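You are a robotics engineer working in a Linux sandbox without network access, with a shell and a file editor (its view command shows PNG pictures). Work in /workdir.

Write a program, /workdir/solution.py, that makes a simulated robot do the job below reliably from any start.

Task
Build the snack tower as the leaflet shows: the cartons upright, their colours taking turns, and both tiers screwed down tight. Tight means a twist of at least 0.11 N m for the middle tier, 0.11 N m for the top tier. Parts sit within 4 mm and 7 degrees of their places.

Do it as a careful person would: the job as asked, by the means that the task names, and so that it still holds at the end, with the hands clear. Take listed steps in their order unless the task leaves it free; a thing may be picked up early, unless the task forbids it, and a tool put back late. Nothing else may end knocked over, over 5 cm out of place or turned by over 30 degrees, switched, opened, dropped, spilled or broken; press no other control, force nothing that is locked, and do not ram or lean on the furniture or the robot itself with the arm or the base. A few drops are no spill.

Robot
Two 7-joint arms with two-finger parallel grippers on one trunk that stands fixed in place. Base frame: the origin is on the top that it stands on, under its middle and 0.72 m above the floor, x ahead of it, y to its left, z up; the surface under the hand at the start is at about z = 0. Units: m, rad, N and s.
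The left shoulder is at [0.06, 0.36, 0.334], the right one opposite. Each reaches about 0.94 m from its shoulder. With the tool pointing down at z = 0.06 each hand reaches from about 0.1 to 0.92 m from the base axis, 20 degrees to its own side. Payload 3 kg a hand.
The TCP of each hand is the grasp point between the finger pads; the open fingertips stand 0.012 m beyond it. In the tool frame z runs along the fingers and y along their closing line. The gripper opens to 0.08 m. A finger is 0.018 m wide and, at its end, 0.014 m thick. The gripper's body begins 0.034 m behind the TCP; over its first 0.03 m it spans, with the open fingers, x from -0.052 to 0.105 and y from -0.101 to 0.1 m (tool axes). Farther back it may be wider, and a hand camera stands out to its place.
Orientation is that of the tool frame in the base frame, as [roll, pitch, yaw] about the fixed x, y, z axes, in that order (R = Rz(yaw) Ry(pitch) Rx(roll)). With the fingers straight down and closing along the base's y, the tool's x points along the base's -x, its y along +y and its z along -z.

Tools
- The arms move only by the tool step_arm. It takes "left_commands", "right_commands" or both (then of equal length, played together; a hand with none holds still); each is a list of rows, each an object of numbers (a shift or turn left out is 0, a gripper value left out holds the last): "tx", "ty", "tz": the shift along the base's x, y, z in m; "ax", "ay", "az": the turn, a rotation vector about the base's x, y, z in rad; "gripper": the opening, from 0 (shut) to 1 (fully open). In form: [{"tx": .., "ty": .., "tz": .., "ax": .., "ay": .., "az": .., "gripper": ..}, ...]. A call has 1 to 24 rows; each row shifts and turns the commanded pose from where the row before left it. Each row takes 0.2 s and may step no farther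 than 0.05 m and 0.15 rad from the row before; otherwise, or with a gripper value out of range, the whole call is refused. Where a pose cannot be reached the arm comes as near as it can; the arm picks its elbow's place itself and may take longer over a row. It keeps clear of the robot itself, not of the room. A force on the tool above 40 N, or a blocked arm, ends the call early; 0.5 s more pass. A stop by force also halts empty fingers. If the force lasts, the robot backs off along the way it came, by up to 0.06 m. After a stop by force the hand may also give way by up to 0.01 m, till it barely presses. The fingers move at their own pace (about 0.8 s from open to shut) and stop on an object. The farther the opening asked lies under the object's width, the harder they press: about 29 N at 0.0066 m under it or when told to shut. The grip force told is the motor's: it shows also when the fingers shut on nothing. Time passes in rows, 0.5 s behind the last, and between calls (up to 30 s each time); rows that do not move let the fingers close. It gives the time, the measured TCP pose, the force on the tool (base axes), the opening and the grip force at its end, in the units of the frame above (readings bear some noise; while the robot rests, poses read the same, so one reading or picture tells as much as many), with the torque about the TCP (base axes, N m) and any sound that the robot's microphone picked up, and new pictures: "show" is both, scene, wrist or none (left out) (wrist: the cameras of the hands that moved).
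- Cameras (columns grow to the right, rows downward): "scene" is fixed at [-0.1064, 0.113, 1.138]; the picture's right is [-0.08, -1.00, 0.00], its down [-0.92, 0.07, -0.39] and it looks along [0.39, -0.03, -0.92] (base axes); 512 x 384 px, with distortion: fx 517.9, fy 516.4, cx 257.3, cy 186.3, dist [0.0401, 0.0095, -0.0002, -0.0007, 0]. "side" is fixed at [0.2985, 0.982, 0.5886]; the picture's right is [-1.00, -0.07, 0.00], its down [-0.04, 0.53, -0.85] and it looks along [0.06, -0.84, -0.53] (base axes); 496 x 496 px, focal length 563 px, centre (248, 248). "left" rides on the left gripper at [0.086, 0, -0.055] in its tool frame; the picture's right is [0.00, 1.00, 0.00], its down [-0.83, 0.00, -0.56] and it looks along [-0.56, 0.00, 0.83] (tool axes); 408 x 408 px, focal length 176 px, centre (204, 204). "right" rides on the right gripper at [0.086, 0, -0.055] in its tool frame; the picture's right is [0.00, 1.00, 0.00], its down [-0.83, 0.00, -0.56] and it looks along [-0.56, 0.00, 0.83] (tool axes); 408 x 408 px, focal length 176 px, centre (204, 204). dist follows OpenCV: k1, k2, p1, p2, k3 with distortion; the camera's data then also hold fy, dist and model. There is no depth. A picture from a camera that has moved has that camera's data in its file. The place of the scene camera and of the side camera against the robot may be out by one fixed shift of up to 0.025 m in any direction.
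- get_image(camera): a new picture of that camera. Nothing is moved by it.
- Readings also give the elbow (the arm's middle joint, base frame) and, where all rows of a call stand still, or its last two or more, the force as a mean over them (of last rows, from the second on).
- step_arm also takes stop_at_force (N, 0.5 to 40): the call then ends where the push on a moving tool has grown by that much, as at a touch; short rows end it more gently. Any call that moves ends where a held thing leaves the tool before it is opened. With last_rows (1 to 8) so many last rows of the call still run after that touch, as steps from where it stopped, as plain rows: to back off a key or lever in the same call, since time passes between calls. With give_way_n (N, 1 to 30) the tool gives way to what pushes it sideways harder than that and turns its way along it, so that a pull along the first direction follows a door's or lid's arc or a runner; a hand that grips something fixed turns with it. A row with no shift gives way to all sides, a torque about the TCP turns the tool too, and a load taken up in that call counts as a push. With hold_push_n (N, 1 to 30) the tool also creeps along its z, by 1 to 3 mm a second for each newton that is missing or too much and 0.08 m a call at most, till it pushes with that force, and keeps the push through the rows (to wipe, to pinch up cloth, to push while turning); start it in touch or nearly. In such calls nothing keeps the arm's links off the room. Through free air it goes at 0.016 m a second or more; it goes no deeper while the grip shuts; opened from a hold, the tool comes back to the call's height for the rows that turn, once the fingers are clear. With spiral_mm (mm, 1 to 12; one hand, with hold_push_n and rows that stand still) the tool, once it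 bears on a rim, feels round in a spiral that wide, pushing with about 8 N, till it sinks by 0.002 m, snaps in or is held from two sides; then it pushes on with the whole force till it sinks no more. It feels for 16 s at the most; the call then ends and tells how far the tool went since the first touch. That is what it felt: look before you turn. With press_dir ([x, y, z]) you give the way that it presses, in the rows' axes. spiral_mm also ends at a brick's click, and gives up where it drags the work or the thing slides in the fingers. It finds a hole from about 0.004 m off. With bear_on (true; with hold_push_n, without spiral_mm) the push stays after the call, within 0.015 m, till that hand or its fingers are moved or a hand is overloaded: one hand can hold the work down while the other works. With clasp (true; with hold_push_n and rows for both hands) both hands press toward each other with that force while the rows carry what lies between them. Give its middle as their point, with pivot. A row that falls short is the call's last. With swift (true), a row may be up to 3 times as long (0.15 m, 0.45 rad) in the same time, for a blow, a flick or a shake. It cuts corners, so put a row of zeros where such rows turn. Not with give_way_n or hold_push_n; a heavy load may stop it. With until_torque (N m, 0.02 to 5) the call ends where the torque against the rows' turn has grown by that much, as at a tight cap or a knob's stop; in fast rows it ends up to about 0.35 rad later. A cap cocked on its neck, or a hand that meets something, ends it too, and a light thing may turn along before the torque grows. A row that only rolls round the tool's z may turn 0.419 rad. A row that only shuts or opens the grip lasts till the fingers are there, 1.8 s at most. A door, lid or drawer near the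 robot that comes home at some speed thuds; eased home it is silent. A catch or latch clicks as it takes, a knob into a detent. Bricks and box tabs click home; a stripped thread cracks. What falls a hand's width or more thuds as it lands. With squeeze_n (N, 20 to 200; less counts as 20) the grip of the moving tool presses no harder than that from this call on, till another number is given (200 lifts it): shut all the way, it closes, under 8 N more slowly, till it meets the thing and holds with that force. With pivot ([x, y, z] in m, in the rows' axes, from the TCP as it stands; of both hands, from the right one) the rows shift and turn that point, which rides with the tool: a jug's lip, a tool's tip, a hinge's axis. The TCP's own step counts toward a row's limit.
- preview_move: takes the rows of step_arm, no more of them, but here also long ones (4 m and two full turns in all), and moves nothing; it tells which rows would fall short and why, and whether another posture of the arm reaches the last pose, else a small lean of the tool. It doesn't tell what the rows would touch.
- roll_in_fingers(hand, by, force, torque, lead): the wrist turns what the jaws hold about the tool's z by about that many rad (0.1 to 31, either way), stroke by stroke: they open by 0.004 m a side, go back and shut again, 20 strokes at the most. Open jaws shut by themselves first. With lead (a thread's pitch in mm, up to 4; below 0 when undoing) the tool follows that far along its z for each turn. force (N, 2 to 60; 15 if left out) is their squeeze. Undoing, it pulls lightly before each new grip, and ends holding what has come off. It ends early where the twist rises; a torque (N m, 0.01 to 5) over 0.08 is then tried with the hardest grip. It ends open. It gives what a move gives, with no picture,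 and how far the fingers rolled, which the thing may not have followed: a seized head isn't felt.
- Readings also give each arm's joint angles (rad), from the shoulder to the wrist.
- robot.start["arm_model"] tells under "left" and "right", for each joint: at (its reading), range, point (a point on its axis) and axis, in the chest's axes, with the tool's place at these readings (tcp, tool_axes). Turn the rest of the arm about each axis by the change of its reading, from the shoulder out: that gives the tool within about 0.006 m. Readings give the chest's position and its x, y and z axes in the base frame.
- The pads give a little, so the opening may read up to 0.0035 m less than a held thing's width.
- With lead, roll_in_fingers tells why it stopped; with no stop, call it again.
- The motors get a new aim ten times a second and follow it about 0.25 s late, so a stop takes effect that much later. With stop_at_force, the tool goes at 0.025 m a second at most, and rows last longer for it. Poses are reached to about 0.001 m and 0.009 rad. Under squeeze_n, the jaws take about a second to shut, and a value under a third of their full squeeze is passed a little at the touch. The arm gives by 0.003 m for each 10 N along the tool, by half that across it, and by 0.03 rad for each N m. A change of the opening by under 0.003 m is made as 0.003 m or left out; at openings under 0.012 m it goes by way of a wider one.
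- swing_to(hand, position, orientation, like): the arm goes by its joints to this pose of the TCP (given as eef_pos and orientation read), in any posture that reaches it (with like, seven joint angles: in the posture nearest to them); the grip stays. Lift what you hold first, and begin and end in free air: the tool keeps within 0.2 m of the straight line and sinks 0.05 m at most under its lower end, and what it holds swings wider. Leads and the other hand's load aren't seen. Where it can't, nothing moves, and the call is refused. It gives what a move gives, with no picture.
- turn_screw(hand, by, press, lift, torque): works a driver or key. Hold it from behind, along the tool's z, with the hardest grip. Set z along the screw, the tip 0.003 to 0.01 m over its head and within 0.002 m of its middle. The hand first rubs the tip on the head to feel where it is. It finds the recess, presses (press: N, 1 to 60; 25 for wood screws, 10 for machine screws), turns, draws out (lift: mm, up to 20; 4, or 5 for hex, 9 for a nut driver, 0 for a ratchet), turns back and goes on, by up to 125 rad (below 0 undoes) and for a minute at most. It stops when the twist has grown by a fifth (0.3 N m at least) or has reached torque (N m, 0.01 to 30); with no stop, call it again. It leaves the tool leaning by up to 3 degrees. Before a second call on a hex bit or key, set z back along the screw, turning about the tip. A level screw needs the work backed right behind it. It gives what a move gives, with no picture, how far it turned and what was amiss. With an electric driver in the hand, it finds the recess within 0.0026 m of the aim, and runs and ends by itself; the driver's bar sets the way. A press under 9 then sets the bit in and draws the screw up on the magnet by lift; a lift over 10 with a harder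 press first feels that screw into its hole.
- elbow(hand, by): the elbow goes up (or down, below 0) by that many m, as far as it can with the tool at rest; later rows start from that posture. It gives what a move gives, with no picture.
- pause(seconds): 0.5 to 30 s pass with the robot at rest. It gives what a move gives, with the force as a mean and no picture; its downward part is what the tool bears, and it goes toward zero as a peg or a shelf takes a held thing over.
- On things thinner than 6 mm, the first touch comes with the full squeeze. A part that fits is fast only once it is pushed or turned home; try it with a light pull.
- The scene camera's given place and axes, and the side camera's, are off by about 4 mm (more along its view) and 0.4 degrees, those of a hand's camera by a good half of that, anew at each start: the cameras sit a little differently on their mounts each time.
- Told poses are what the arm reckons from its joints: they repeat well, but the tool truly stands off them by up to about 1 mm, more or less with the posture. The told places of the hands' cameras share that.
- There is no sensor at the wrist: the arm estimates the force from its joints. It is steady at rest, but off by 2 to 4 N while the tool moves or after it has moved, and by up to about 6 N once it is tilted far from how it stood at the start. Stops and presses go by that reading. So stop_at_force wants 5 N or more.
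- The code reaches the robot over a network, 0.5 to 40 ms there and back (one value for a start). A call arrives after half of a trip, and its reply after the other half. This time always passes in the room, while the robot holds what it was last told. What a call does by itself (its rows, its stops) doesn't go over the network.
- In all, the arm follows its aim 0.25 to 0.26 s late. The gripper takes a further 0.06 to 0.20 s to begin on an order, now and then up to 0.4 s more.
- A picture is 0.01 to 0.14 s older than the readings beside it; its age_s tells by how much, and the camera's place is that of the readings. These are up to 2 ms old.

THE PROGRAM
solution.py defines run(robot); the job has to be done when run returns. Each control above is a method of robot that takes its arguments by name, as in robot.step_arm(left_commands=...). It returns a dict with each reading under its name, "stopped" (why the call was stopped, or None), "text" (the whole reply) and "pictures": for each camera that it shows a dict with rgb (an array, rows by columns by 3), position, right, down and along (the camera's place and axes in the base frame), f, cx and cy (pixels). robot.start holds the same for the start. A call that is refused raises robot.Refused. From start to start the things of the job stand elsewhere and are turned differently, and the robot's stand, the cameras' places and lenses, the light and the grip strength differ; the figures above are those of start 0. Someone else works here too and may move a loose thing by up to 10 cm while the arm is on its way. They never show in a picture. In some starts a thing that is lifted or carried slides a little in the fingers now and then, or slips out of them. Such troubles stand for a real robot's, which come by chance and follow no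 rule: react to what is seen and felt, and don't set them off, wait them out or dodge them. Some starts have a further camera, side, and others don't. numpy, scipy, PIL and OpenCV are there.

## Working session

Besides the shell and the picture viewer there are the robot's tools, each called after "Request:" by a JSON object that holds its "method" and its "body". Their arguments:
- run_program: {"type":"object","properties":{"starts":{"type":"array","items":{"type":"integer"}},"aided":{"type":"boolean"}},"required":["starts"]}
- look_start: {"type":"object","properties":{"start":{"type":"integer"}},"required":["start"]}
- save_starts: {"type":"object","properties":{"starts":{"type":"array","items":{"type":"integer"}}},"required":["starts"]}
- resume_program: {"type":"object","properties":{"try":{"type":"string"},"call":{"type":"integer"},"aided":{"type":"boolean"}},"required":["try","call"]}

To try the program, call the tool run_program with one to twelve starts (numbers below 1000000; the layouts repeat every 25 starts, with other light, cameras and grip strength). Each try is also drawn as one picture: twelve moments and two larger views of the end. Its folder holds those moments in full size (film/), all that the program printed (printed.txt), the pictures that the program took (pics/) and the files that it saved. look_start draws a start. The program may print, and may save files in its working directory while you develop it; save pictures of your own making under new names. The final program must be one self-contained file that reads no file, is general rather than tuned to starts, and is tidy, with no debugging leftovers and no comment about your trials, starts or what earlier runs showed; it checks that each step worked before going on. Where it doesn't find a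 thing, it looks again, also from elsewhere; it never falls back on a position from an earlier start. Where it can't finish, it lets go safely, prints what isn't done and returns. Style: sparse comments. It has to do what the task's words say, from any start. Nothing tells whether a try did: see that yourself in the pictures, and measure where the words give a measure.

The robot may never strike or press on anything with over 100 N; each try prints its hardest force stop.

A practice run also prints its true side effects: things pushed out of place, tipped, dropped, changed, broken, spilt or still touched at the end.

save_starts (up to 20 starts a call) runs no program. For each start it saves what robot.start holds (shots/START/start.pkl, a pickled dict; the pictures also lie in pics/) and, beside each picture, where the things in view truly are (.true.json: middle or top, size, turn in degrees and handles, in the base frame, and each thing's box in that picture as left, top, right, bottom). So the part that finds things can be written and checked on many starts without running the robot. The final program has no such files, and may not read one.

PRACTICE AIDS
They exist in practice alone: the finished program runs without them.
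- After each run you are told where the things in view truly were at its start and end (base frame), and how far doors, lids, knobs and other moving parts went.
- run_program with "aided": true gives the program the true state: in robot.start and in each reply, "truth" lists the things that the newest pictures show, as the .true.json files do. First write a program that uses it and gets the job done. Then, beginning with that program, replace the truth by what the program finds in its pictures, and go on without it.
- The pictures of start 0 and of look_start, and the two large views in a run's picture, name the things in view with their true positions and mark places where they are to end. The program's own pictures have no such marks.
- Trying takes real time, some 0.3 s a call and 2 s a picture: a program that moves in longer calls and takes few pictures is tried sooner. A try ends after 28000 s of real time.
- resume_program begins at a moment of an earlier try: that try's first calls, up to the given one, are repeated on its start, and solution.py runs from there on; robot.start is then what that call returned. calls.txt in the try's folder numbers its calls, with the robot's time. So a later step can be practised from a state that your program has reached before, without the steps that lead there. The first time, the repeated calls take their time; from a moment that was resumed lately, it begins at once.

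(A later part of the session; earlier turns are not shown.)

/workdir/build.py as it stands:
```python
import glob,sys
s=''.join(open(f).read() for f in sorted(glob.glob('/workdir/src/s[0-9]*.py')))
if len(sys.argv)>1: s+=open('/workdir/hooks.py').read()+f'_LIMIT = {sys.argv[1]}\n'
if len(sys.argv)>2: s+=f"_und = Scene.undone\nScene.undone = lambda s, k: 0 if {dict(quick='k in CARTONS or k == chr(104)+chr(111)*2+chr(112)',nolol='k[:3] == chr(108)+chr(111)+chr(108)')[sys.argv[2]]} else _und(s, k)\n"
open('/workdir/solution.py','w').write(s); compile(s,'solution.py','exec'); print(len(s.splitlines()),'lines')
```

Request:
{"method": "run_program", "body": {"starts": [15], "aided": true}}

```text
start 15: the program ran to its end; ended at 111 s after 59 calls; force stops 0; side effects: none; picture: runs/034_start15/film.png
truly, at the start (base frame, m): gold tower base middle [0.316, 0.092, 0.062], turned -10.0 degrees; red biscuit carton middle [0.422, 0.591, 0.011], turned 140.0 degrees; teal biscuit carton middle [0.25, 0.507, 0.052], turned 84.0 degrees; red biscuit carton middle [0.416, 0.315, 0.052], turned 14.0 degrees; teal biscuit carton middle [0.303, 0.369, 0.052], turned 173.0 degrees; red biscuit carton middle [0.48, 0.331, 0.011], turned -176.0 degrees; teal biscuit carton middle [0.314, 0.273, 0.052], turned -176.0 degrees; pink sweet carton middle [0.365, 0.461, 0.036], turned 56.0 degrees; yellow sweet carton middle [0.234, 0.389, 0.036], turned 157.0 degrees; pink sweet carton middle [0.445, 0.478, 0.036], turned 110.0 degrees; yellow sweet carton middle [0.447, 0.549, 0.033], turned -91.0 degrees; purple ribbon hoop middle [0.392, -0.323, 0.019], turned 105.0 degrees; orange lollipop middle [0.177, -0.362, 0.007], turned -28.0 degrees; orange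 lollipop middle [0.238, -0.269, 0.015], turned -8.0 degrees; orange lollipop middle [0.421, -0.177, 0.015], turned 16.0 degrees; middle tier middle [0.234, -0.125, 0.047], turned -178.0 degrees
truly, at the end (base frame, m): gold tower base middle [0.316, 0.092, 0.062], turned -10.0 degrees; red biscuit carton middle [0.359, 0.631, 0.011], turned 148.0 degrees; teal biscuit carton middle [0.25, 0.507, 0.052], turned 84.0 degrees; red biscuit carton middle [0.416, 0.315, 0.052], turned 14.0 degrees; teal biscuit carton middle [0.303, 0.369, 0.052], turned 173.0 degrees; red biscuit carton middle [0.48, 0.331, 0.011], turned -176.0 degrees; teal biscuit carton middle [0.314, 0.273, 0.052], turned -176.0 degrees; pink sweet carton middle [0.365, 0.461, 0.036], turned 56.0 degrees; yellow sweet carton middle [0.234, 0.389, 0.036], turned 157.0 degrees; pink sweet carton middle [0.445, 0.478, 0.036], turned 110.0 degrees; yellow sweet carton middle [0.447, 0.549, 0.033], turned -91.0 degrees; purple ribbon hoop middle [0.392, -0.323, 0.019], turned 105.0 degrees; orange lollipop middle [0.177, -0.362, 0.007], turned -28.0 degrees; orange lollipop middle [0.238, -0.269, 0.015], turned -8.0 degrees; orange lollipop middle [0.421, -0.177, 0.015], turned 16.0 degrees; middle tier middle [0.234, -0.125, 0.047], turned -178.0 degrees
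roll red[0.424 0.592 0.011] lean 90 -> [0.385 0.614 0.011] lean 90 left cost 1.3 w0 tilt 40/40
[[0.385, 0.615, 0.011], [0.416, 0.315, 0.052], [0.48, 0.331, 0.011]]
roll red[0.386 0.616 0.012] lean 90 -> [0.347 0.639 0.012] lean 90 left cost 0.2 w0 tilt 10/10
[[0.359, 0.631, 0.011], [0.416, 0.315, 0.052], [0.48, 0.331, 0.011]]
right 50 no posture
left 50 no posture
Not done: 3 x red carton, 3 x teal carton, 1 x hoop, 1 x middle tier (screwed tight), 2 x pink carton, 2 x yellow carton, 1 x top tier (screwed tight), 3 x lollipop
```

```bash
cd /workdir && sleep 60; cat ma.txt | cut -c1-400; cat ma.sh
```

```text
22 0 left: [] turned [19, 19] calls 389 setbacks 0 aside 1 push 0 [] 59s
21 0 left: [] turned [19, 19] calls 528 setbacks 0 aside 4 push 0 [HIT lollipop] 99s
22: 
21: 
#!/bin/bash
# ma.sh seed layouts...
export OMP_NUM_THREADS=1; cd /workdir; s=$1; shift
echo "$@" | tr ' ' '\n' | xargs -P2 -I{} sh -c "timeout 560 python mock.py {} $s | tail -1 | sed \"s/'HIT \(base\|middle\|top\|parts board\)',\? \?//g; s/'//g\""
for l in "$@"; do echo -n "$l: "; grep -h 'SETBACK\|CRASH' runs/m$l/out.txt | cut -c8-40 | sort | uniq -c | tr -s ' \n' ' '; echo; done
```

```bash
cd /workdir && export OMP_NUM_THREADS=1 && python build.py 5400 && wc -l solution.py src/*.py && ls runs | tail -20 && rm -rf src_035 && cp -r src src_035 && ls STOP 2>/dev/null
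```

```text
2681 lines
  2681 solution.py
   238 src/s1_geom.py
   141 src/s2_models.py
   176 src/s3_vision.py
   397 src/s4_find.py
   116 src/s5_arm.py
   367 src/s6_plan.py
   507 src/s7_scene.py
   105 src/s8_robot.py
   536 src/s9_job.py
  5264 total
m18
m19
m2
m20
m21
m22
m23
m24
m3
m4
m5
m53
m54
m56
m59
m6
m7
m71
m8
m9
```

Request:
{"method": "run_program", "body": {"starts": [146,147,172,165,153,156,170,166,151,174,154,159], "aided": true}}

```text
start 146: the program ran to its end; ended at 1311 s after 859 calls; force stops 0; side effects: none; picture: runs/035_start146/film.png
truly, at the start (base frame, m): gold tower base middle [0.307, 0.07, 0.062], turned 88.0 degrees; red biscuit carton middle [0.417, 0.488, 0.052], turned -95.0 degrees; teal biscuit carton middle [0.198, 0.34, 0.017], turned -154.0 degrees; red biscuit carton middle [0.306, 0.564, 0.011], turned 1.0 degrees; teal biscuit carton middle [0.254, 0.377, 0.052], turned -106.0 degrees; red biscuit carton middle [0.145, 0.454, 0.024], turned -1.0 degrees; teal biscuit carton middle [0.326, 0.289, 0.052], turned 8.0 degrees; pink sweet carton middle [0.269, 0.441, 0.036], turned 101.0 degrees; yellow sweet carton middle [0.226, 0.252, 0.036], turned 82.0 degrees; pink sweet carton middle [0.339, 0.431, 0.036], turned -158.0 degrees; yellow sweet carton middle [0.3, 0.22, 0.036], turned 110.0 degrees; purple ribbon hoop middle [0.473, -0.371, 0.019], turned 127.0 degrees; orange lollipop middle [0.316, -0.37, 0.015], turned -173.0 degrees; orange lollipop middle [0.171, -0.398, 0.007], turned -11.0 degrees; orange lollipop middle [0.304, -0.281, 0.017], turned 9.0 degrees; middle tier middle [0.277, -0.186, 0.047], turned -174.0 degrees
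truly, at the end (base frame, m): gold tower base middle [0.307, 0.07, 0.062], turned 87.0 degrees; red biscuit carton middle [0.368, 0.066, 0.064], turned -93.0 degrees; teal biscuit carton middle [0.246, 0.073, 0.064], turned -93.0 degrees; red biscuit carton middle [0.273, 0.019, 0.064], turned -33.0 degrees; teal biscuit carton middle [0.341, 0.12, 0.064], turned -33.0 degrees; red biscuit carton middle [0.28, 0.124, 0.064], turned -153.0 degrees; teal biscuit carton middle [0.335, 0.015, 0.064], turned 26.0 degrees; pink sweet carton middle [0.28, 0.029, 0.146], turned -33.0 degrees; yellow sweet carton middle [0.347, 0.044, 0.146], turned 57.0 degrees; pink sweet carton middle [0.334, 0.11, 0.146], turned -32.0 degrees; yellow sweet carton middle [0.266, 0.095, 0.146], turned -123.0 degrees; purple ribbon hoop middle [0.303, 0.061, 0.043], turned -31.0 degrees; orange lollipop middle [0.293, 0.069, 0.232], turned 138.0 degrees; orange lollipop middle [0.314, 0.08, 0.232], turned -157.0 degrees; orange lollipop middle [0.312, 0.058, 0.232], turned 104.0 degrees; middle tier middle [0.307, 0.07, 0.151], turned -168.0 degrees
The snack tower is built.

start 147: the program ran to its end; ended at 916 s after 580 calls; force stops 0; side effects: none; picture: runs/035_start147/film.png
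truly, at the start (base frame, m): gold tower base middle [0.294, 0.089, 0.062], turned 7.0 degrees; red biscuit carton middle [0.281, 0.485, 0.052], turned 150.0 degrees; teal biscuit carton middle [0.25, 0.351, 0.052], turned 23.0 degrees; red biscuit carton middle [0.338, 0.544, 0.052], turned -40.0 degrees; teal biscuit carton middle [0.363, 0.306, 0.052], turned -151.0 degrees; red biscuit carton middle [0.21, 0.429, 0.052], turned 90.0 degrees; teal biscuit carton middle [0.379, 0.443, 0.052], turned -155.0 degrees; pink sweet carton middle [0.26, 0.418, 0.036], turned 178.0 degrees; yellow sweet carton middle [0.239, 0.269, 0.036], turned -81.0 degrees; pink sweet carton middle [0.413, 0.402, 0.036], turned -4.0 degrees; yellow sweet carton middle [0.314, 0.273, 0.036], turned 109.0 degrees; purple ribbon hoop middle [0.372, -0.395, 0.019], turned 176.0 degrees; orange lollipop middle [0.234, -0.352, 0.015], turned 174.0 degrees; orange lollipop middle [0.344, -0.265, 0.015], turned 160.0 degrees; orange lollipop middle [0.252, -0.285, 0.015], turned 32.0 degrees; middle tier middle [0.196, -0.129, 0.047], turned -81.0 degrees
truly, at the end (base frame, m): gold tower base middle [0.294, 0.088, 0.062], turned 6.0 degrees; red biscuit carton middle [0.246, 0.052, 0.064], turned 126.0 degrees; teal biscuit carton middle [0.238, 0.112, 0.064], turned -113.0 degrees; red biscuit carton middle [0.351, 0.064, 0.064], turned -113.0 degrees; teal biscuit carton middle [0.342, 0.124, 0.064], turned 126.0 degrees; red biscuit carton middle [0.287, 0.149, 0.064], turned -173.0 degrees; teal biscuit carton middle [0.3, 0.028, 0.064], turned -174.0 degrees; pink sweet carton middle [0.29, 0.135, 0.146], turned 6.0 degrees; yellow sweet carton middle [0.247, 0.083, 0.146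], turned -84.0 degrees; pink sweet carton middle [0.299, 0.04, 0.146], turned 6.0 degrees; yellow sweet carton middle [0.341, 0.094, 0.146], turned 95.0 degrees; purple ribbon hoop middle [0.295, 0.092, 0.043], turned -174.0 degrees; orange lollipop middle [0.305, 0.095, 0.232], turned 129.0 degrees; orange lollipop middle [0.282, 0.096, 0.232], turned 176.0 degrees; orange lollipop middle [0.293, 0.074, 0.232], turned -167.0 degrees; middle tier middle [0.294, 0.088, 0.151], turned 141.0 degrees
The snack tower is built.

start 172: the program ran to its end; ended at 837 s after 555 calls; force stops 0; side effects: none; picture: runs/035_start172/film.png
truly, at the start (base frame, m): gold tower base middle [0.294, 0.088, 0.062], turned 7.0 degrees; red biscuit carton middle [0.281, 0.484, 0.052], turned 150.0 degrees; teal biscuit carton middle [0.25, 0.351, 0.052], turned 23.0 degrees; red biscuit carton middle [0.339, 0.544, 0.052], turned -40.0 degrees; teal biscuit carton middle [0.364, 0.306, 0.052], turned -151.0 degrees; red biscuit carton middle [0.21, 0.429, 0.052], turned 90.0 degrees; teal biscuit carton middle [0.38, 0.443, 0.052], turned -155.0 degrees; pink sweet carton middle [0.26, 0.417, 0.036], turned 178.0 degrees; yellow sweet carton middle [0.239, 0.269, 0.036], turned -81.0 degrees; pink sweet carton middle [0.413, 0.402, 0.036], turned -4.0 degrees; yellow sweet carton middle [0.314, 0.273, 0.036], turned 109.0 degrees; purple ribbon hoop middle [0.371, -0.395, 0.019], turned 176.0 degrees; orange lollipop middle [0.234, -0.352, 0.015], turned 174.0 degrees; orange lollipop middle [0.344, -0.265, 0.015], turned 160.0 degrees; orange lollipop middle [0.252, -0.286, 0.015], turned 32.0 degrees; middle tier middle [0.196, -0.129, 0.047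], turned -82.0 degrees
truly, at the end (base frame, m): gold tower base middle [0.291, 0.088, 0.062], turned 2.0 degrees; red biscuit carton middle [0.239, 0.055, 0.064], turned 122.0 degrees; teal biscuit carton middle [0.237, 0.116, 0.064], turned -118.0 degrees; red biscuit carton middle [0.345, 0.059, 0.064], turned -118.0 degrees; teal biscuit carton middle [0.343, 0.119, 0.064], turned 122.0 degrees; red biscuit carton middle [0.29, 0.148, 0.064], turned -179.0 degrees; teal biscuit carton middle [0.293, 0.026, 0.064], turned -179.0 degrees; pink sweet carton middle [0.25, 0.062, 0.146], turned -58.0 degrees; yellow sweet carton middle [0.317, 0.047, 0.146], turned -148.0 degrees; pink sweet carton middle [0.331, 0.113, 0.146], turned 122.0 degrees; yellow sweet carton middle [0.266, 0.128, 0.146], turned 32.0 degrees; purple ribbon hoop middle [0.297, 0.087, 0.043], turned 62.0 degrees; orange lollipop middle [0.303, 0.086, 0.232], turned -176.0 degrees; orange lollipop middle [0.285, 0.101, 0.232], turned -159.0 degrees; orange lollipop middle [0.283, 0.076, 0.232], turned 170.0 degrees; middle tier middle [0.291, 0.088, 0.151], turned -13.0 degrees
The snack tower is built.

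start 165: the program ran to its end; ended at 2744 s after 1637 calls; force stops 0; side effects: none; picture: runs/035_start165/film.png
truly, at the start (base frame, m): gold tower base middle [0.316, 0.092, 0.062], turned -10.0 degrees; red biscuit carton middle [0.422, 0.591, 0.011], turned 140.0 degrees; teal biscuit carton middle [0.25, 0.507, 0.052], turned 84.0 degrees; red biscuit carton middle [0.416, 0.315, 0.052], turned 14.0 degrees; teal biscuit carton middle [0.303, 0.369, 0.052], turned 173.0 degrees; red biscuit carton middle [0.48, 0.331, 0.011], turned -176.0 degrees; teal biscuit carton middle [0.314, 0.273, 0.052], turned -176.0 degrees; pink sweet carton middle [0.365, 0.461, 0.036], turned 56.0 degrees; yellow sweet carton middle [0.234, 0.389, 0.036], turned 157.0 degrees; pink sweet carton middle [0.445, 0.478, 0.036], turned 110.0 degrees; yellow sweet carton middle [0.447, 0.549, 0.033], turned -91.0 degrees; purple ribbon hoop middle [0.392, -0.323, 0.019], turned 105.0 degrees; orange lollipop middle [0.177, -0.362, 0.007], turned -28.0 degrees; orange lollipop middle [0.238, -0.269, 0.015], turned -8.0 degrees; orange lollipop middle [0.421, -0.177, 0.015], turned 16.0 degrees; middle tier middle [0.234, -0.125, 0.047], turned -178.0 degrees
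truly, at the end (base frame, m): gold tower base middle [0.312, 0.093, 0.062], turned -12.0 degrees; red biscuit carton middle [0.37, 0.111, 0.064], turned -71.0 degrees; teal biscuit carton middle [0.358, 0.052, 0.064], turned 48.0 degrees; red biscuit carton middle [0.299, 0.034, 0.064], turned -12.0 degrees; teal biscuit carton middle [0.255, 0.074, 0.064], turned 108.0 degrees; red biscuit carton middle [0.267, 0.134, 0.064], turned 48.0 degrees; teal biscuit carton middle [0.325, 0.152, 0.064], turned 168.0 degrees; pink sweet carton middle [0.267, 0.079, 0.146], turned 108.0 degrees; yellow sweet carton middle [0.297, 0.139, 0.146], turned 18.0 degrees; pink sweet carton middle [0.358, 0.109, 0.146], turned -72.0 degrees; yellow sweet carton middle [0.328, 0.049, 0.146], turned -162.0 degrees; purple ribbon hoop middle [0.311, 0.086, 0.043], turned -11.0 degrees; orange lollipop middle [0.301, 0.099, 0.232], turned -29.0 degrees; orange lollipop middle [0.325, 0.101, 0.232], turned 41.0 degrees; orange lollipop middle [0.316, 0.08, 0.232], turned -46.0 degrees; middle tier middle [0.312, 0.093, 0.151], turned 153.0 degrees
The snack tower is built.

start 153: the program ran to its end; ended at 1013 s after 664 calls; force stops 0; side effects: none; picture: runs/035_start153/film.png
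truly, at the start (base frame, m): gold tower base middle [0.393, 0.059, 0.062], turned -171.0 degrees; red biscuit carton middle [0.467, 0.496, 0.052], turned -34.0 degrees; teal biscuit carton middle [0.421, 0.233, 0.052], turned 175.0 degrees; red biscuit carton middle [0.271, 0.278, 0.052], turned 119.0 degrees; teal biscuit carton middle [0.226, 0.503, 0.011], turned -137.0 degrees; red biscuit carton middle [0.329, 0.468, 0.052], turned -120.0 degrees; teal biscuit carton middle [0.384, 0.394, 0.052], turned -7.0 degrees; pink sweet carton middle [0.305, 0.339, 0.036], turned 118.0 degrees; yellow sweet carton middle [0.339, 0.296, 0.036], turned 83.0 degrees; pink sweet carton middle [0.253, 0.188, 0.009], turned 3.0 degrees; yellow sweet carton middle [0.382, 0.312, 0.036], turned 75.0 degrees; purple ribbon hoop middle [0.501, -0.373, 0.018], turned 53.0 degrees; orange lollipop middle [0.327, -0.281, 0.015], turned -3.0 degrees; orange lollipop middle [0.268, -0.357, 0.015], turned 8.0 degrees; orange lollipop middle [0.263, -0.276, 0.013], turned 133.0 degrees; middle tier middle [0.267, -0.154, 0.047], turned 174.0 degrees
truly, at the end (base frame, m): gold tower base middle [0.393, 0.059, 0.062], turned -171.0 degrees; red biscuit carton middle [0.449, 0.037, 0.064], turned 70.0 degrees; teal biscuit carton middle [0.403, -0.001, 0.064], turned -171.0 degrees; red biscuit carton middle [0.345, 0.021, 0.064], turned -51.0 degrees; teal biscuit carton middle [0.44, 0.097, 0.064], turned -52.0 degrees; red biscuit carton middle [0.385, 0.119, 0.064], turned -171.0 degrees; teal biscuit carton middle [0.336, 0.081, 0.064], turned -110.0 degrees; pink sweet carton middle [0.424, 0.022, 0.146], turned -141.0 degrees; yellow sweet carton middle [0.356, 0.028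, 0.146], turned -51.0 degrees; pink sweet carton middle [0.362, 0.096, 0.146], turned -141.0 degrees; yellow sweet carton middle [0.431, 0.09, 0.146], turned 130.0 degrees; purple ribbon hoop middle [0.399, 0.057, 0.043], turned 69.0 degrees; orange lollipop middle [0.396, 0.072, 0.232], turned 69.0 degrees; orange lollipop middle [0.402, 0.049, 0.232], turned -124.0 degrees; orange lollipop middle [0.38, 0.052, 0.232], turned 166.0 degrees; middle tier middle [0.393, 0.059, 0.151], turned 84.0 degrees
The snack tower is built.

start 156: the program ran to its end; ended at 1300 s after 865 calls; force stops 0; side effects: none; picture: runs/035_start156/film.png
truly, at the start (base frame, m): gold tower base middle [0.316, -0.083, 0.062], turned -180.0 degrees; red biscuit carton middle [0.446, 0.149, 0.052], turned -111.0 degrees; teal biscuit carton middle [0.226, 0.401, 0.011], turned -138.0 degrees; red biscuit carton middle [0.31, 0.287, 0.052], turned -149.0 degrees; teal biscuit carton middle [0.179, 0.092, 0.024], turned 5.0 degrees; red biscuit carton middle [0.394, 0.207, 0.052], turned -113.0 degrees; teal biscuit carton middle [0.379, 0.118, 0.052], turned -89.0 degrees; pink sweet carton middle [0.329, 0.203, 0.036], turned 175.0 degrees; yellow sweet carton middle [0.217, 0.231, 0.009], turned 55.0 degrees; pink sweet carton middle [0.379, 0.036, 0.009], turned -127.0 degrees; yellow sweet carton middle [0.213, 0.281, 0.009], turned 83.0 degrees; purple ribbon hoop middle [0.489, -0.56, 0.017], turned -146.0 degrees; orange lollipop middle [0.323, -0.481, 0.015], turned 3.0 degrees; orange lollipop middle [0.172, -0.445, 0.013], turned 169.0 degrees; orange lollipop middle [0.346, -0.623, 0.007], turned 162.0 degrees; middle tier middle [0.243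, -0.314, 0.047], turned 94.0 degrees
truly, at the end (base frame, m): gold tower base middle [0.316, -0.083, 0.062], turned 180.0 degrees; red biscuit carton middle [0.263, -0.052, 0.064], turned -120.0 degrees; teal biscuit carton middle [0.264, -0.113, 0.064], turned -59.0 degrees; red biscuit carton middle [0.316, -0.144, 0.064], turned -1.0 degrees; teal biscuit carton middle [0.369, -0.113, 0.064], turned -120.0 degrees; red biscuit carton middle [0.368, -0.053, 0.064], turned -60.0 degrees; teal biscuit carton middle [0.317, -0.023, 0.064], turned -180.0 degrees; pink sweet carton middle [0.358, -0.058, 0.146], turned -60.0 degrees; yellow sweet carton middle [0.292, -0.041, 0.146], turned -150.0 degrees; pink sweet carton middle [0.274, -0.107, 0.146], turned -59.0 degrees; yellow sweet carton middle [0.34, -0.125, 0.146], turned 30.0 degrees; purple ribbon hoop middle [0.324, -0.078, 0.043], turned 117.0 degrees; orange lollipop middle [0.308, -0.07, 0.232], turned -151.0 degrees; orange lollipop middle [0.307, -0.094, 0.232], turned 101.0 degrees; orange lollipop middle [0.331, -0.082, 0.232], turned 121.0 degrees; middle tier middle [0.316, -0.083, 0.151], turned 75.0 degrees
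The snack tower is built.

start 170: the program ran to its end; ended at 930 s after 622 calls; force stops 0; side effects: none; picture: runs/035_start170/film.png
truly, at the start (base frame, m): gold tower base middle [0.317, 0.03, 0.062], turned -92.0 degrees; red biscuit carton middle [0.46, 0.411, 0.052], turned 8.0 degrees; teal biscuit carton middle [0.433, 0.105, 0.022], turned 148.0 degrees; red biscuit carton middle [0.434, 0.307, 0.052], turned 56.0 degrees; teal biscuit carton middle [0.385, 0.412, 0.052], turned -177.0 degrees; red biscuit carton middle [0.186, 0.28, 0.011], turned -62.0 degrees; teal biscuit carton middle [0.314, 0.175, 0.052], turned 157.0 degrees; pink sweet carton middle [0.304, 0.348, 0.036], turned -89.0 degrees; yellow sweet carton middle [0.411, 0.224, 0.036], turned 148.0 degrees; pink sweet carton middle [0.393, 0.171, 0.036], turned 143.0 degrees; yellow sweet carton middle [0.249, 0.218, 0.036], turned -157.0 degrees; purple ribbon hoop middle [0.428, -0.397, 0.019], turned -102.0 degrees; orange lollipop middle [0.216, -0.316, 0.007], turned 10.0 degrees; orange lollipop middle [0.301, -0.425, 0.015], turned 163.0 degrees; orange lollipop middle [0.317, -0.314, 0.015], turned -54.0 degrees; middle tier middle [0.271, -0.18, 0.047], turned -179.0 degrees
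truly, at the end (base frame, m): gold tower base middle [0.317, 0.031, 0.062], turned -94.0 degrees; red biscuit carton middle [0.377, 0.026, 0.064], turned -94.0 degrees; teal biscuit carton middle [0.343, -0.024, 0.064], turned 25.0 degrees; red biscuit carton middle [0.282, -0.02, 0.064], turned -32.0 degrees; teal biscuit carton middle [0.35, 0.081, 0.064], turned 146.0 degrees; red biscuit carton middle [0.29, 0.085, 0.064], turned 26.0 degrees; teal biscuit carton middle [0.256, 0.035, 0.064], turned -93.0 degrees; pink sweet carton middle [0.276, 0.057, 0.146], turned -124.0 degrees; yellow sweet carton middle [0.291, -0.009, 0.146], turned 147.0 degrees; pink sweet carton middle [0.357, 0.005, 0.146], turned 56.0 degrees; yellow sweet carton middle [0.342, 0.071, 0.146], turned 148.0 degrees; purple ribbon hoop middle [0.311, 0.023, 0.043], turned -34.0 degrees; orange lollipop middle [0.305, 0.034, 0.232], turned 168.0 degrees; orange lollipop middle [0.323, 0.016, 0.232], turned -28.0 degrees; orange lollipop middle [0.326, 0.04, 0.232], turned 15.0 degrees; middle tier middle [0.317, 0.031, 0.151], turned -168.0 degrees
The snack tower is built.

start 166: the program ran to its end; ended at 1202 s after 774 calls; force stops 0; side effects: none; picture: runs/035_start166/film.png
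truly, at the start (base frame, m): gold tower base middle [0.317, 0.024, 0.062], turned -89.0 degrees; red biscuit carton middle [0.33, 0.355, 0.052], turned 161.0 degrees; teal biscuit carton middle [0.374, 0.23, 0.052], turned -48.0 degrees; red biscuit carton middle [0.464, 0.177, 0.052], turned 32.0 degrees; teal biscuit carton middle [0.389, 0.327, 0.052], turned 110.0 degrees; red biscuit carton middle [0.449, 0.236, 0.052], turned -148.0 degrees; teal biscuit carton middle [0.192, 0.212, 0.011], turned -126.0 degrees; pink sweet carton middle [0.319, 0.448, 0.036], turned -143.0 degrees; yellow sweet carton middle [0.209, 0.279, 0.009], turned 118.0 degrees; pink sweet carton middle [0.262, 0.422, 0.036], turned -135.0 degrees; yellow sweet carton middle [0.512, 0.344, 0.009], turned -117.0 degrees; purple ribbon hoop middle [0.435, -0.466, 0.019], turned -55.0 degrees; orange lollipop middle [0.219, -0.352, 0.012], turned 154.0 degrees; orange lollipop middle [0.242, -0.49, 0.007], turned 113.0 degrees; orange lollipop middle [0.227, -0.395, 0.012], turned 9.0 degrees; middle tier middle [0.27, -0.185, 0.047], turned 98.0 degrees
truly, at the end (base frame, m): gold tower base middle [0.317, 0.024, 0.062], turned -89.0 degrees; red biscuit carton middle [0.256, 0.023, 0.064], turned 91.0 degrees; teal biscuit carton middle [0.377, 0.025, 0.064], turned 91.0 degrees; red biscuit carton middle [0.348, -0.027, 0.064], turned 31.0 degrees; teal biscuit carton middle [0.287, -0.029, 0.064], turned 152.0 degrees; red biscuit carton middle [0.346, 0.078, 0.064], turned 150.0 degrees; teal biscuit carton middle [0.285, 0.077, 0.064], turned 30.0 degrees; pink sweet carton middle [0.315, 0.072, 0.146], turned -179.0 degrees; yellow sweet carton middle [0.269, 0.023,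 0.146], turned 91.0 degrees; pink sweet carton middle [0.318, -0.024, 0.146], turned -179.0 degrees; yellow sweet carton middle [0.365, 0.025, 0.146], turned 91.0 degrees; purple ribbon hoop middle [0.32, 0.02, 0.043], turned 30.0 degrees; orange lollipop middle [0.319, 0.01, 0.232], turned -27.0 degrees; orange lollipop middle [0.306, 0.032, 0.232], turned -153.0 degrees; orange lollipop middle [0.329, 0.033, 0.232], turned 134.0 degrees; middle tier middle [0.317, 0.024, 0.151], turned 46.0 degrees
The snack tower is built.

start 151: the program ran to its end; ended at 1470 s after 891 calls; force stops 0; side effects: none; picture: runs/035_start151/film.png
truly, at the start (base frame, m): gold tower base middle [0.332, -0.095, 0.062], turned 9.0 degrees; red biscuit carton middle [0.254, 0.3, 0.052], turned -119.0 degrees; teal biscuit carton middle [0.247, 0.153, 0.052], turned 37.0 degrees; red biscuit carton middle [0.441, 0.064, 0.052], turned 22.0 degrees; teal biscuit carton middle [0.168, 0.07, 0.024], turned -176.0 degrees; red biscuit carton middle [0.495, 0.406, 0.024], turned -106.0 degrees; teal biscuit carton middle [0.315, 0.093, 0.052], turned 84.0 degrees; pink sweet carton middle [0.465, 0.281, 0.036], turned -15.0 degrees; yellow sweet carton middle [0.291, 0.203, 0.036], turned 18.0 degrees; pink sweet carton middle [0.24, 0.361, 0.028], turned -165.0 degrees; yellow sweet carton middle [0.408, 0.235, 0.036], turned 75.0 degrees; purple ribbon hoop middle [0.529, -0.506, 0.019], turned -102.0 degrees; orange lollipop middle [0.226, -0.497, 0.012], turned 105.0 degrees; orange lollipop middle [0.315, -0.49, 0.015], turned 5.0 degrees; orange lollipop middle [0.226, -0.556, 0.007], turned 15.0 degrees; middle tier middle [0.344, -0.333, 0.047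], turned -97.0 degrees
truly, at the end (base frame, m): gold tower base middle [0.346, -0.097, 0.062], turned 2.0 degrees; red biscuit carton middle [0.399, -0.125, 0.064], turned -118.0 degrees; teal biscuit carton middle [0.292, -0.068, 0.064], turned -118.0 degrees; red biscuit carton middle [0.344, -0.037, 0.064], turned -178.0 degrees; teal biscuit carton middle [0.349, -0.156, 0.064], turned 2.0 degrees; red biscuit carton middle [0.295, -0.129, 0.064], turned 123.0 degrees; teal biscuit carton middle [0.398, -0.064, 0.064], turned 122.0 degrees; pink sweet carton middle [0.304, -0.077, 0.146], turned -117.0 degrees; yellow sweet carton middle [0.325, -0.14, 0.146], turned -27.0 degrees; pink sweet carton middle [0.389, -0.118, 0.146], turned -117.0 degrees; yellow sweet carton middle [0.369, -0.055, 0.146], turned 153.0 degrees; purple ribbon hoop middle [0.346, -0.087, 0.043], turned -176.0 degrees; orange lollipop middle [0.345, -0.086, 0.232], turned -179.0 degrees; orange lollipop middle [0.334, -0.106, 0.232], turned -44.0 degrees; orange lollipop middle [0.359, -0.106, 0.232], turned -131.0 degrees; middle tier middle [0.346, -0.097, 0.151], turned -72.0 degrees
The snack tower is built.

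start 174: the program ran to its end; ended at 1069 s after 686 calls; force stops 0; side effects: none; picture: runs/035_start174/film.png
truly, at the start (base frame, m): gold tower base middle [0.354, 0.027, 0.062], turned 11.0 degrees; red biscuit carton middle [0.461, 0.446, 0.052], turned 111.0 degrees; teal biscuit carton middle [0.39, 0.418, 0.052], turned -178.0 degrees; red biscuit carton middle [0.435, 0.239, 0.052], turned -90.0 degrees; teal biscuit carton middle [0.348, 0.339, 0.052], turned 84.0 degrees; red biscuit carton middle [0.426, 0.367, 0.052], turned -148.0 degrees; teal biscuit carton middle [0.193, 0.165, 0.011], turned 123.0 degrees; pink sweet carton middle [0.207, 0.347, 0.009], turned -63.0 degrees; yellow sweet carton middle [0.375, 0.263, 0.036], turned 1.0 degrees; pink sweet carton middle [0.286, 0.421, 0.036], turned -42.0 degrees; yellow sweet carton middle [0.299, 0.178, 0.036], turned -144.0 degrees; purple ribbon hoop middle [0.46, -0.454, 0.017], turned -72.0 degrees; orange lollipop middle [0.24, -0.347, 0.015], turned -178.0 degrees; orange lollipop middle [0.297, -0.369, 0.015], turned 13.0 degrees; orange lollipop middle [0.222, -0.404, 0.01], turned -15.0 degrees; middle tier middle [0.251, -0.189, 0.047], turned -175.0 degrees
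truly, at the end (base frame, m): gold tower base middle [0.353, 0.027, 0.062], turned 11.0 degrees; red biscuit carton middle [0.411, 0.007, 0.064], turned -110.0 degrees; teal biscuit carton middle [0.364, -0.032, 0.064], turned 11.0 degrees; red biscuit carton middle [0.307, -0.011, 0.064], turned 130.0 degrees; teal biscuit carton middle [0.296, 0.047, 0.064], turned -109.0 degrees; red biscuit carton middle [0.343, 0.088, 0.064], turned -170.0 degrees; teal biscuit carton middle [0.4, 0.067, 0.064], turned -49.0 degrees; pink sweet carton middle [0.307, 0.018, 0.146], turned -79.0 degrees; yellow sweet carton middle [0.344, 0.074, 0.146], turned -169.0 degrees; pink sweet carton middle [0.401, 0.037, 0.146], turned -78.0 degrees; yellow sweet carton middle [0.363, -0.02, 0.146], turned 11.0 degrees; purple ribbon hoop middle [0.347, 0.024, 0.043], turned -49.0 degrees; orange lollipop middle [0.348, 0.04, 0.232], turned -152.0 degrees; orange lollipop middle [0.367, 0.023, 0.232], turned 115.0 degrees; orange lollipop middle [0.343, 0.018, 0.232], turned -162.0 degrees; middle tier middle [0.353, 0.027, 0.151], turned -124.0 degrees
The snack tower is built.

start 154: the program ran to its end; ended at 1052 s after 682 calls; force stops 0; side effects: none; picture: runs/035_start154/film.png
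truly, at the start (base frame, m): gold tower base middle [0.372, 0.106, 0.062], turned 89.0 degrees; red biscuit carton middle [0.412, 0.52, 0.052], turned 116.0 degrees; teal biscuit carton middle [0.187, 0.42, 0.011], turned 84.0 degrees; red biscuit carton middle [0.5, 0.295, 0.037], turned -88.0 degrees; teal biscuit carton middle [0.308, 0.318, 0.052], turned -179.0 degrees; red biscuit carton middle [0.523, 0.507, 0.011], turned 108.0 degrees; teal biscuit carton middle [0.333, 0.519, 0.052], turned 67.0 degrees; pink sweet carton middle [0.304, 0.446, 0.036], turned -41.0 degrees; yellow sweet carton middle [0.273, 0.228, 0.009], turned 42.0 degrees; pink sweet carton middle [0.243, 0.518, 0.036], turned 9.0 degrees; yellow sweet carton middle [0.325, 0.228, 0.019], turned 105.0 degrees; purple ribbon hoop middle [0.484, -0.364, 0.019], turned 112.0 degrees; orange lollipop middle [0.28, -0.356, 0.015], turned -168.0 degrees; orange lollipop middle [0.342, -0.302, 0.015], turned -54.0 degrees; orange lollipop middle [0.395, -0.199, 0.015], turned 125.0 degrees; middle tier middle [0.255, -0.151, 0.046], turned -102.0 degrees
truly, at the end (base frame, m): gold tower base middle [0.372, 0.105, 0.062], turned 88.0 degrees; red biscuit carton middle [0.401, 0.051, 0.064], turned -153.0 degrees; teal biscuit carton middle [0.343, 0.158, 0.064], turned 28.0 degrees; red biscuit carton middle [0.404, 0.157, 0.064], turned 148.0 degrees; teal biscuit carton middle [0.34, 0.053, 0.064], turned -31.0 degrees; red biscuit carton middle [0.31, 0.106, 0.064], turned 89.0 degrees; teal biscuit carton middle [0.433, 0.102, 0.064], turned -91.0 degrees; pink sweet carton middle [0.331, 0.129, 0.146], turned 59.0 degrees; yellow sweet carton middle [0.397, 0.146, 0.146], turned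 -31.0 degrees; pink sweet carton middle [0.413, 0.081, 0.146], turned 59.0 degrees; yellow sweet carton middle [0.347, 0.063, 0.146], turned -31.0 degrees; purple ribbon hoop middle [0.375, 0.113, 0.043], turned 148.0 degrees; orange lollipop middle [0.361, 0.096, 0.232], turned 150.0 degrees; orange lollipop middle [0.383, 0.096, 0.232], turned -68.0 degrees; orange lollipop middle [0.372, 0.117, 0.232], turned 171.0 degrees; middle tier middle [0.372, 0.105, 0.151], turned -166.0 degrees
The snack tower is built.

start 159: the program ran to its end; ended at 3238 s after 1149 calls; force stops 0; side effects: none; picture: runs/035_start159/film.png
truly, at the start (base frame, m): gold tower base middle [0.358, 0.01, 0.062], turned -90.0 degrees; red biscuit carton middle [0.466, 0.393, 0.052], turned -129.0 degrees; teal biscuit carton middle [0.191, 0.273, 0.011], turned 126.0 degrees; red biscuit carton middle [0.399, 0.12, 0.028], turned -11.0 degrees; teal biscuit carton middle [0.297, 0.338, 0.052], turned 174.0 degrees; red biscuit carton middle [0.211, 0.098, 0.024], turned -115.0 degrees; teal biscuit carton middle [0.502, 0.169, 0.049], turned 172.0 degrees; pink sweet carton middle [0.286, 0.445, 0.036], turned 28.0 degrees; yellow sweet carton middle [0.434, 0.498, 0.009], turned 163.0 degrees; pink sweet carton middle [0.208, 0.236, 0.019], turned -130.0 degrees; yellow sweet carton middle [0.44, 0.227, 0.036], turned 42.0 degrees; purple ribbon hoop middle [0.519, -0.438, 0.019], turned 69.0 degrees; orange lollipop middle [0.302, -0.402, 0.012], turned 159.0 degrees; orange lollipop middle [0.41, -0.299, 0.015], turned 85.0 degrees; orange lollipop middle [0.312, -0.468, 0.01], turned -120.0 degrees; middle tier middle [0.376, -0.184, 0.047],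 turned 98.0 degrees
truly, at the end (base frame, m): gold tower base middle [0.358, 0.01, 0.062], turned -90.0 degrees; red biscuit carton middle [0.388, -0.043, 0.064], turned -151.0 degrees; teal biscuit carton middle [0.045, 0.236, 0.011], turned 131.0 degrees; red biscuit carton middle [0.388, 0.063, 0.064], turned -29.0 degrees; teal biscuit carton middle [0.419, 0.01, 0.064], turned -90.0 degrees; red biscuit carton middle [0.297, 0.011, 0.064], turned -90.0 degrees; teal biscuit carton middle [0.327, 0.063, 0.064], turned 30.0 degrees; pink sweet carton middle [0.286, 0.445, 0.036], turned 28.0 degrees; yellow sweet carton middle [0.434, 0.498, 0.009], turned 163.0 degrees; pink sweet carton middle [0.379, 0.344, 0.027], turned 57.0 degrees; yellow sweet carton middle [0.44, 0.227, 0.036], turned 42.0 degrees; purple ribbon hoop middle [0.519, -0.438, 0.019], turned 69.0 degrees; orange lollipop middle [0.302, -0.402, 0.012], turned 159.0 degrees; orange lollipop middle [0.41, -0.299, 0.015], turned 85.0 degrees; middle tier middle [0.376, -0.184, 0.047], turned 98.0 degrees; top tier middle [0.539, -0.197, 0.026], turned -89.0 degrees
The work had to stop: RuntimeError('dev time limit')
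Not done: 1 x teal carton, 1 x hoop, 1 x middle tier (screwed tight), 2 x pink carton, 2 x yellow carton, 1 x top tier (screwed tight), 3 x lollipop
```

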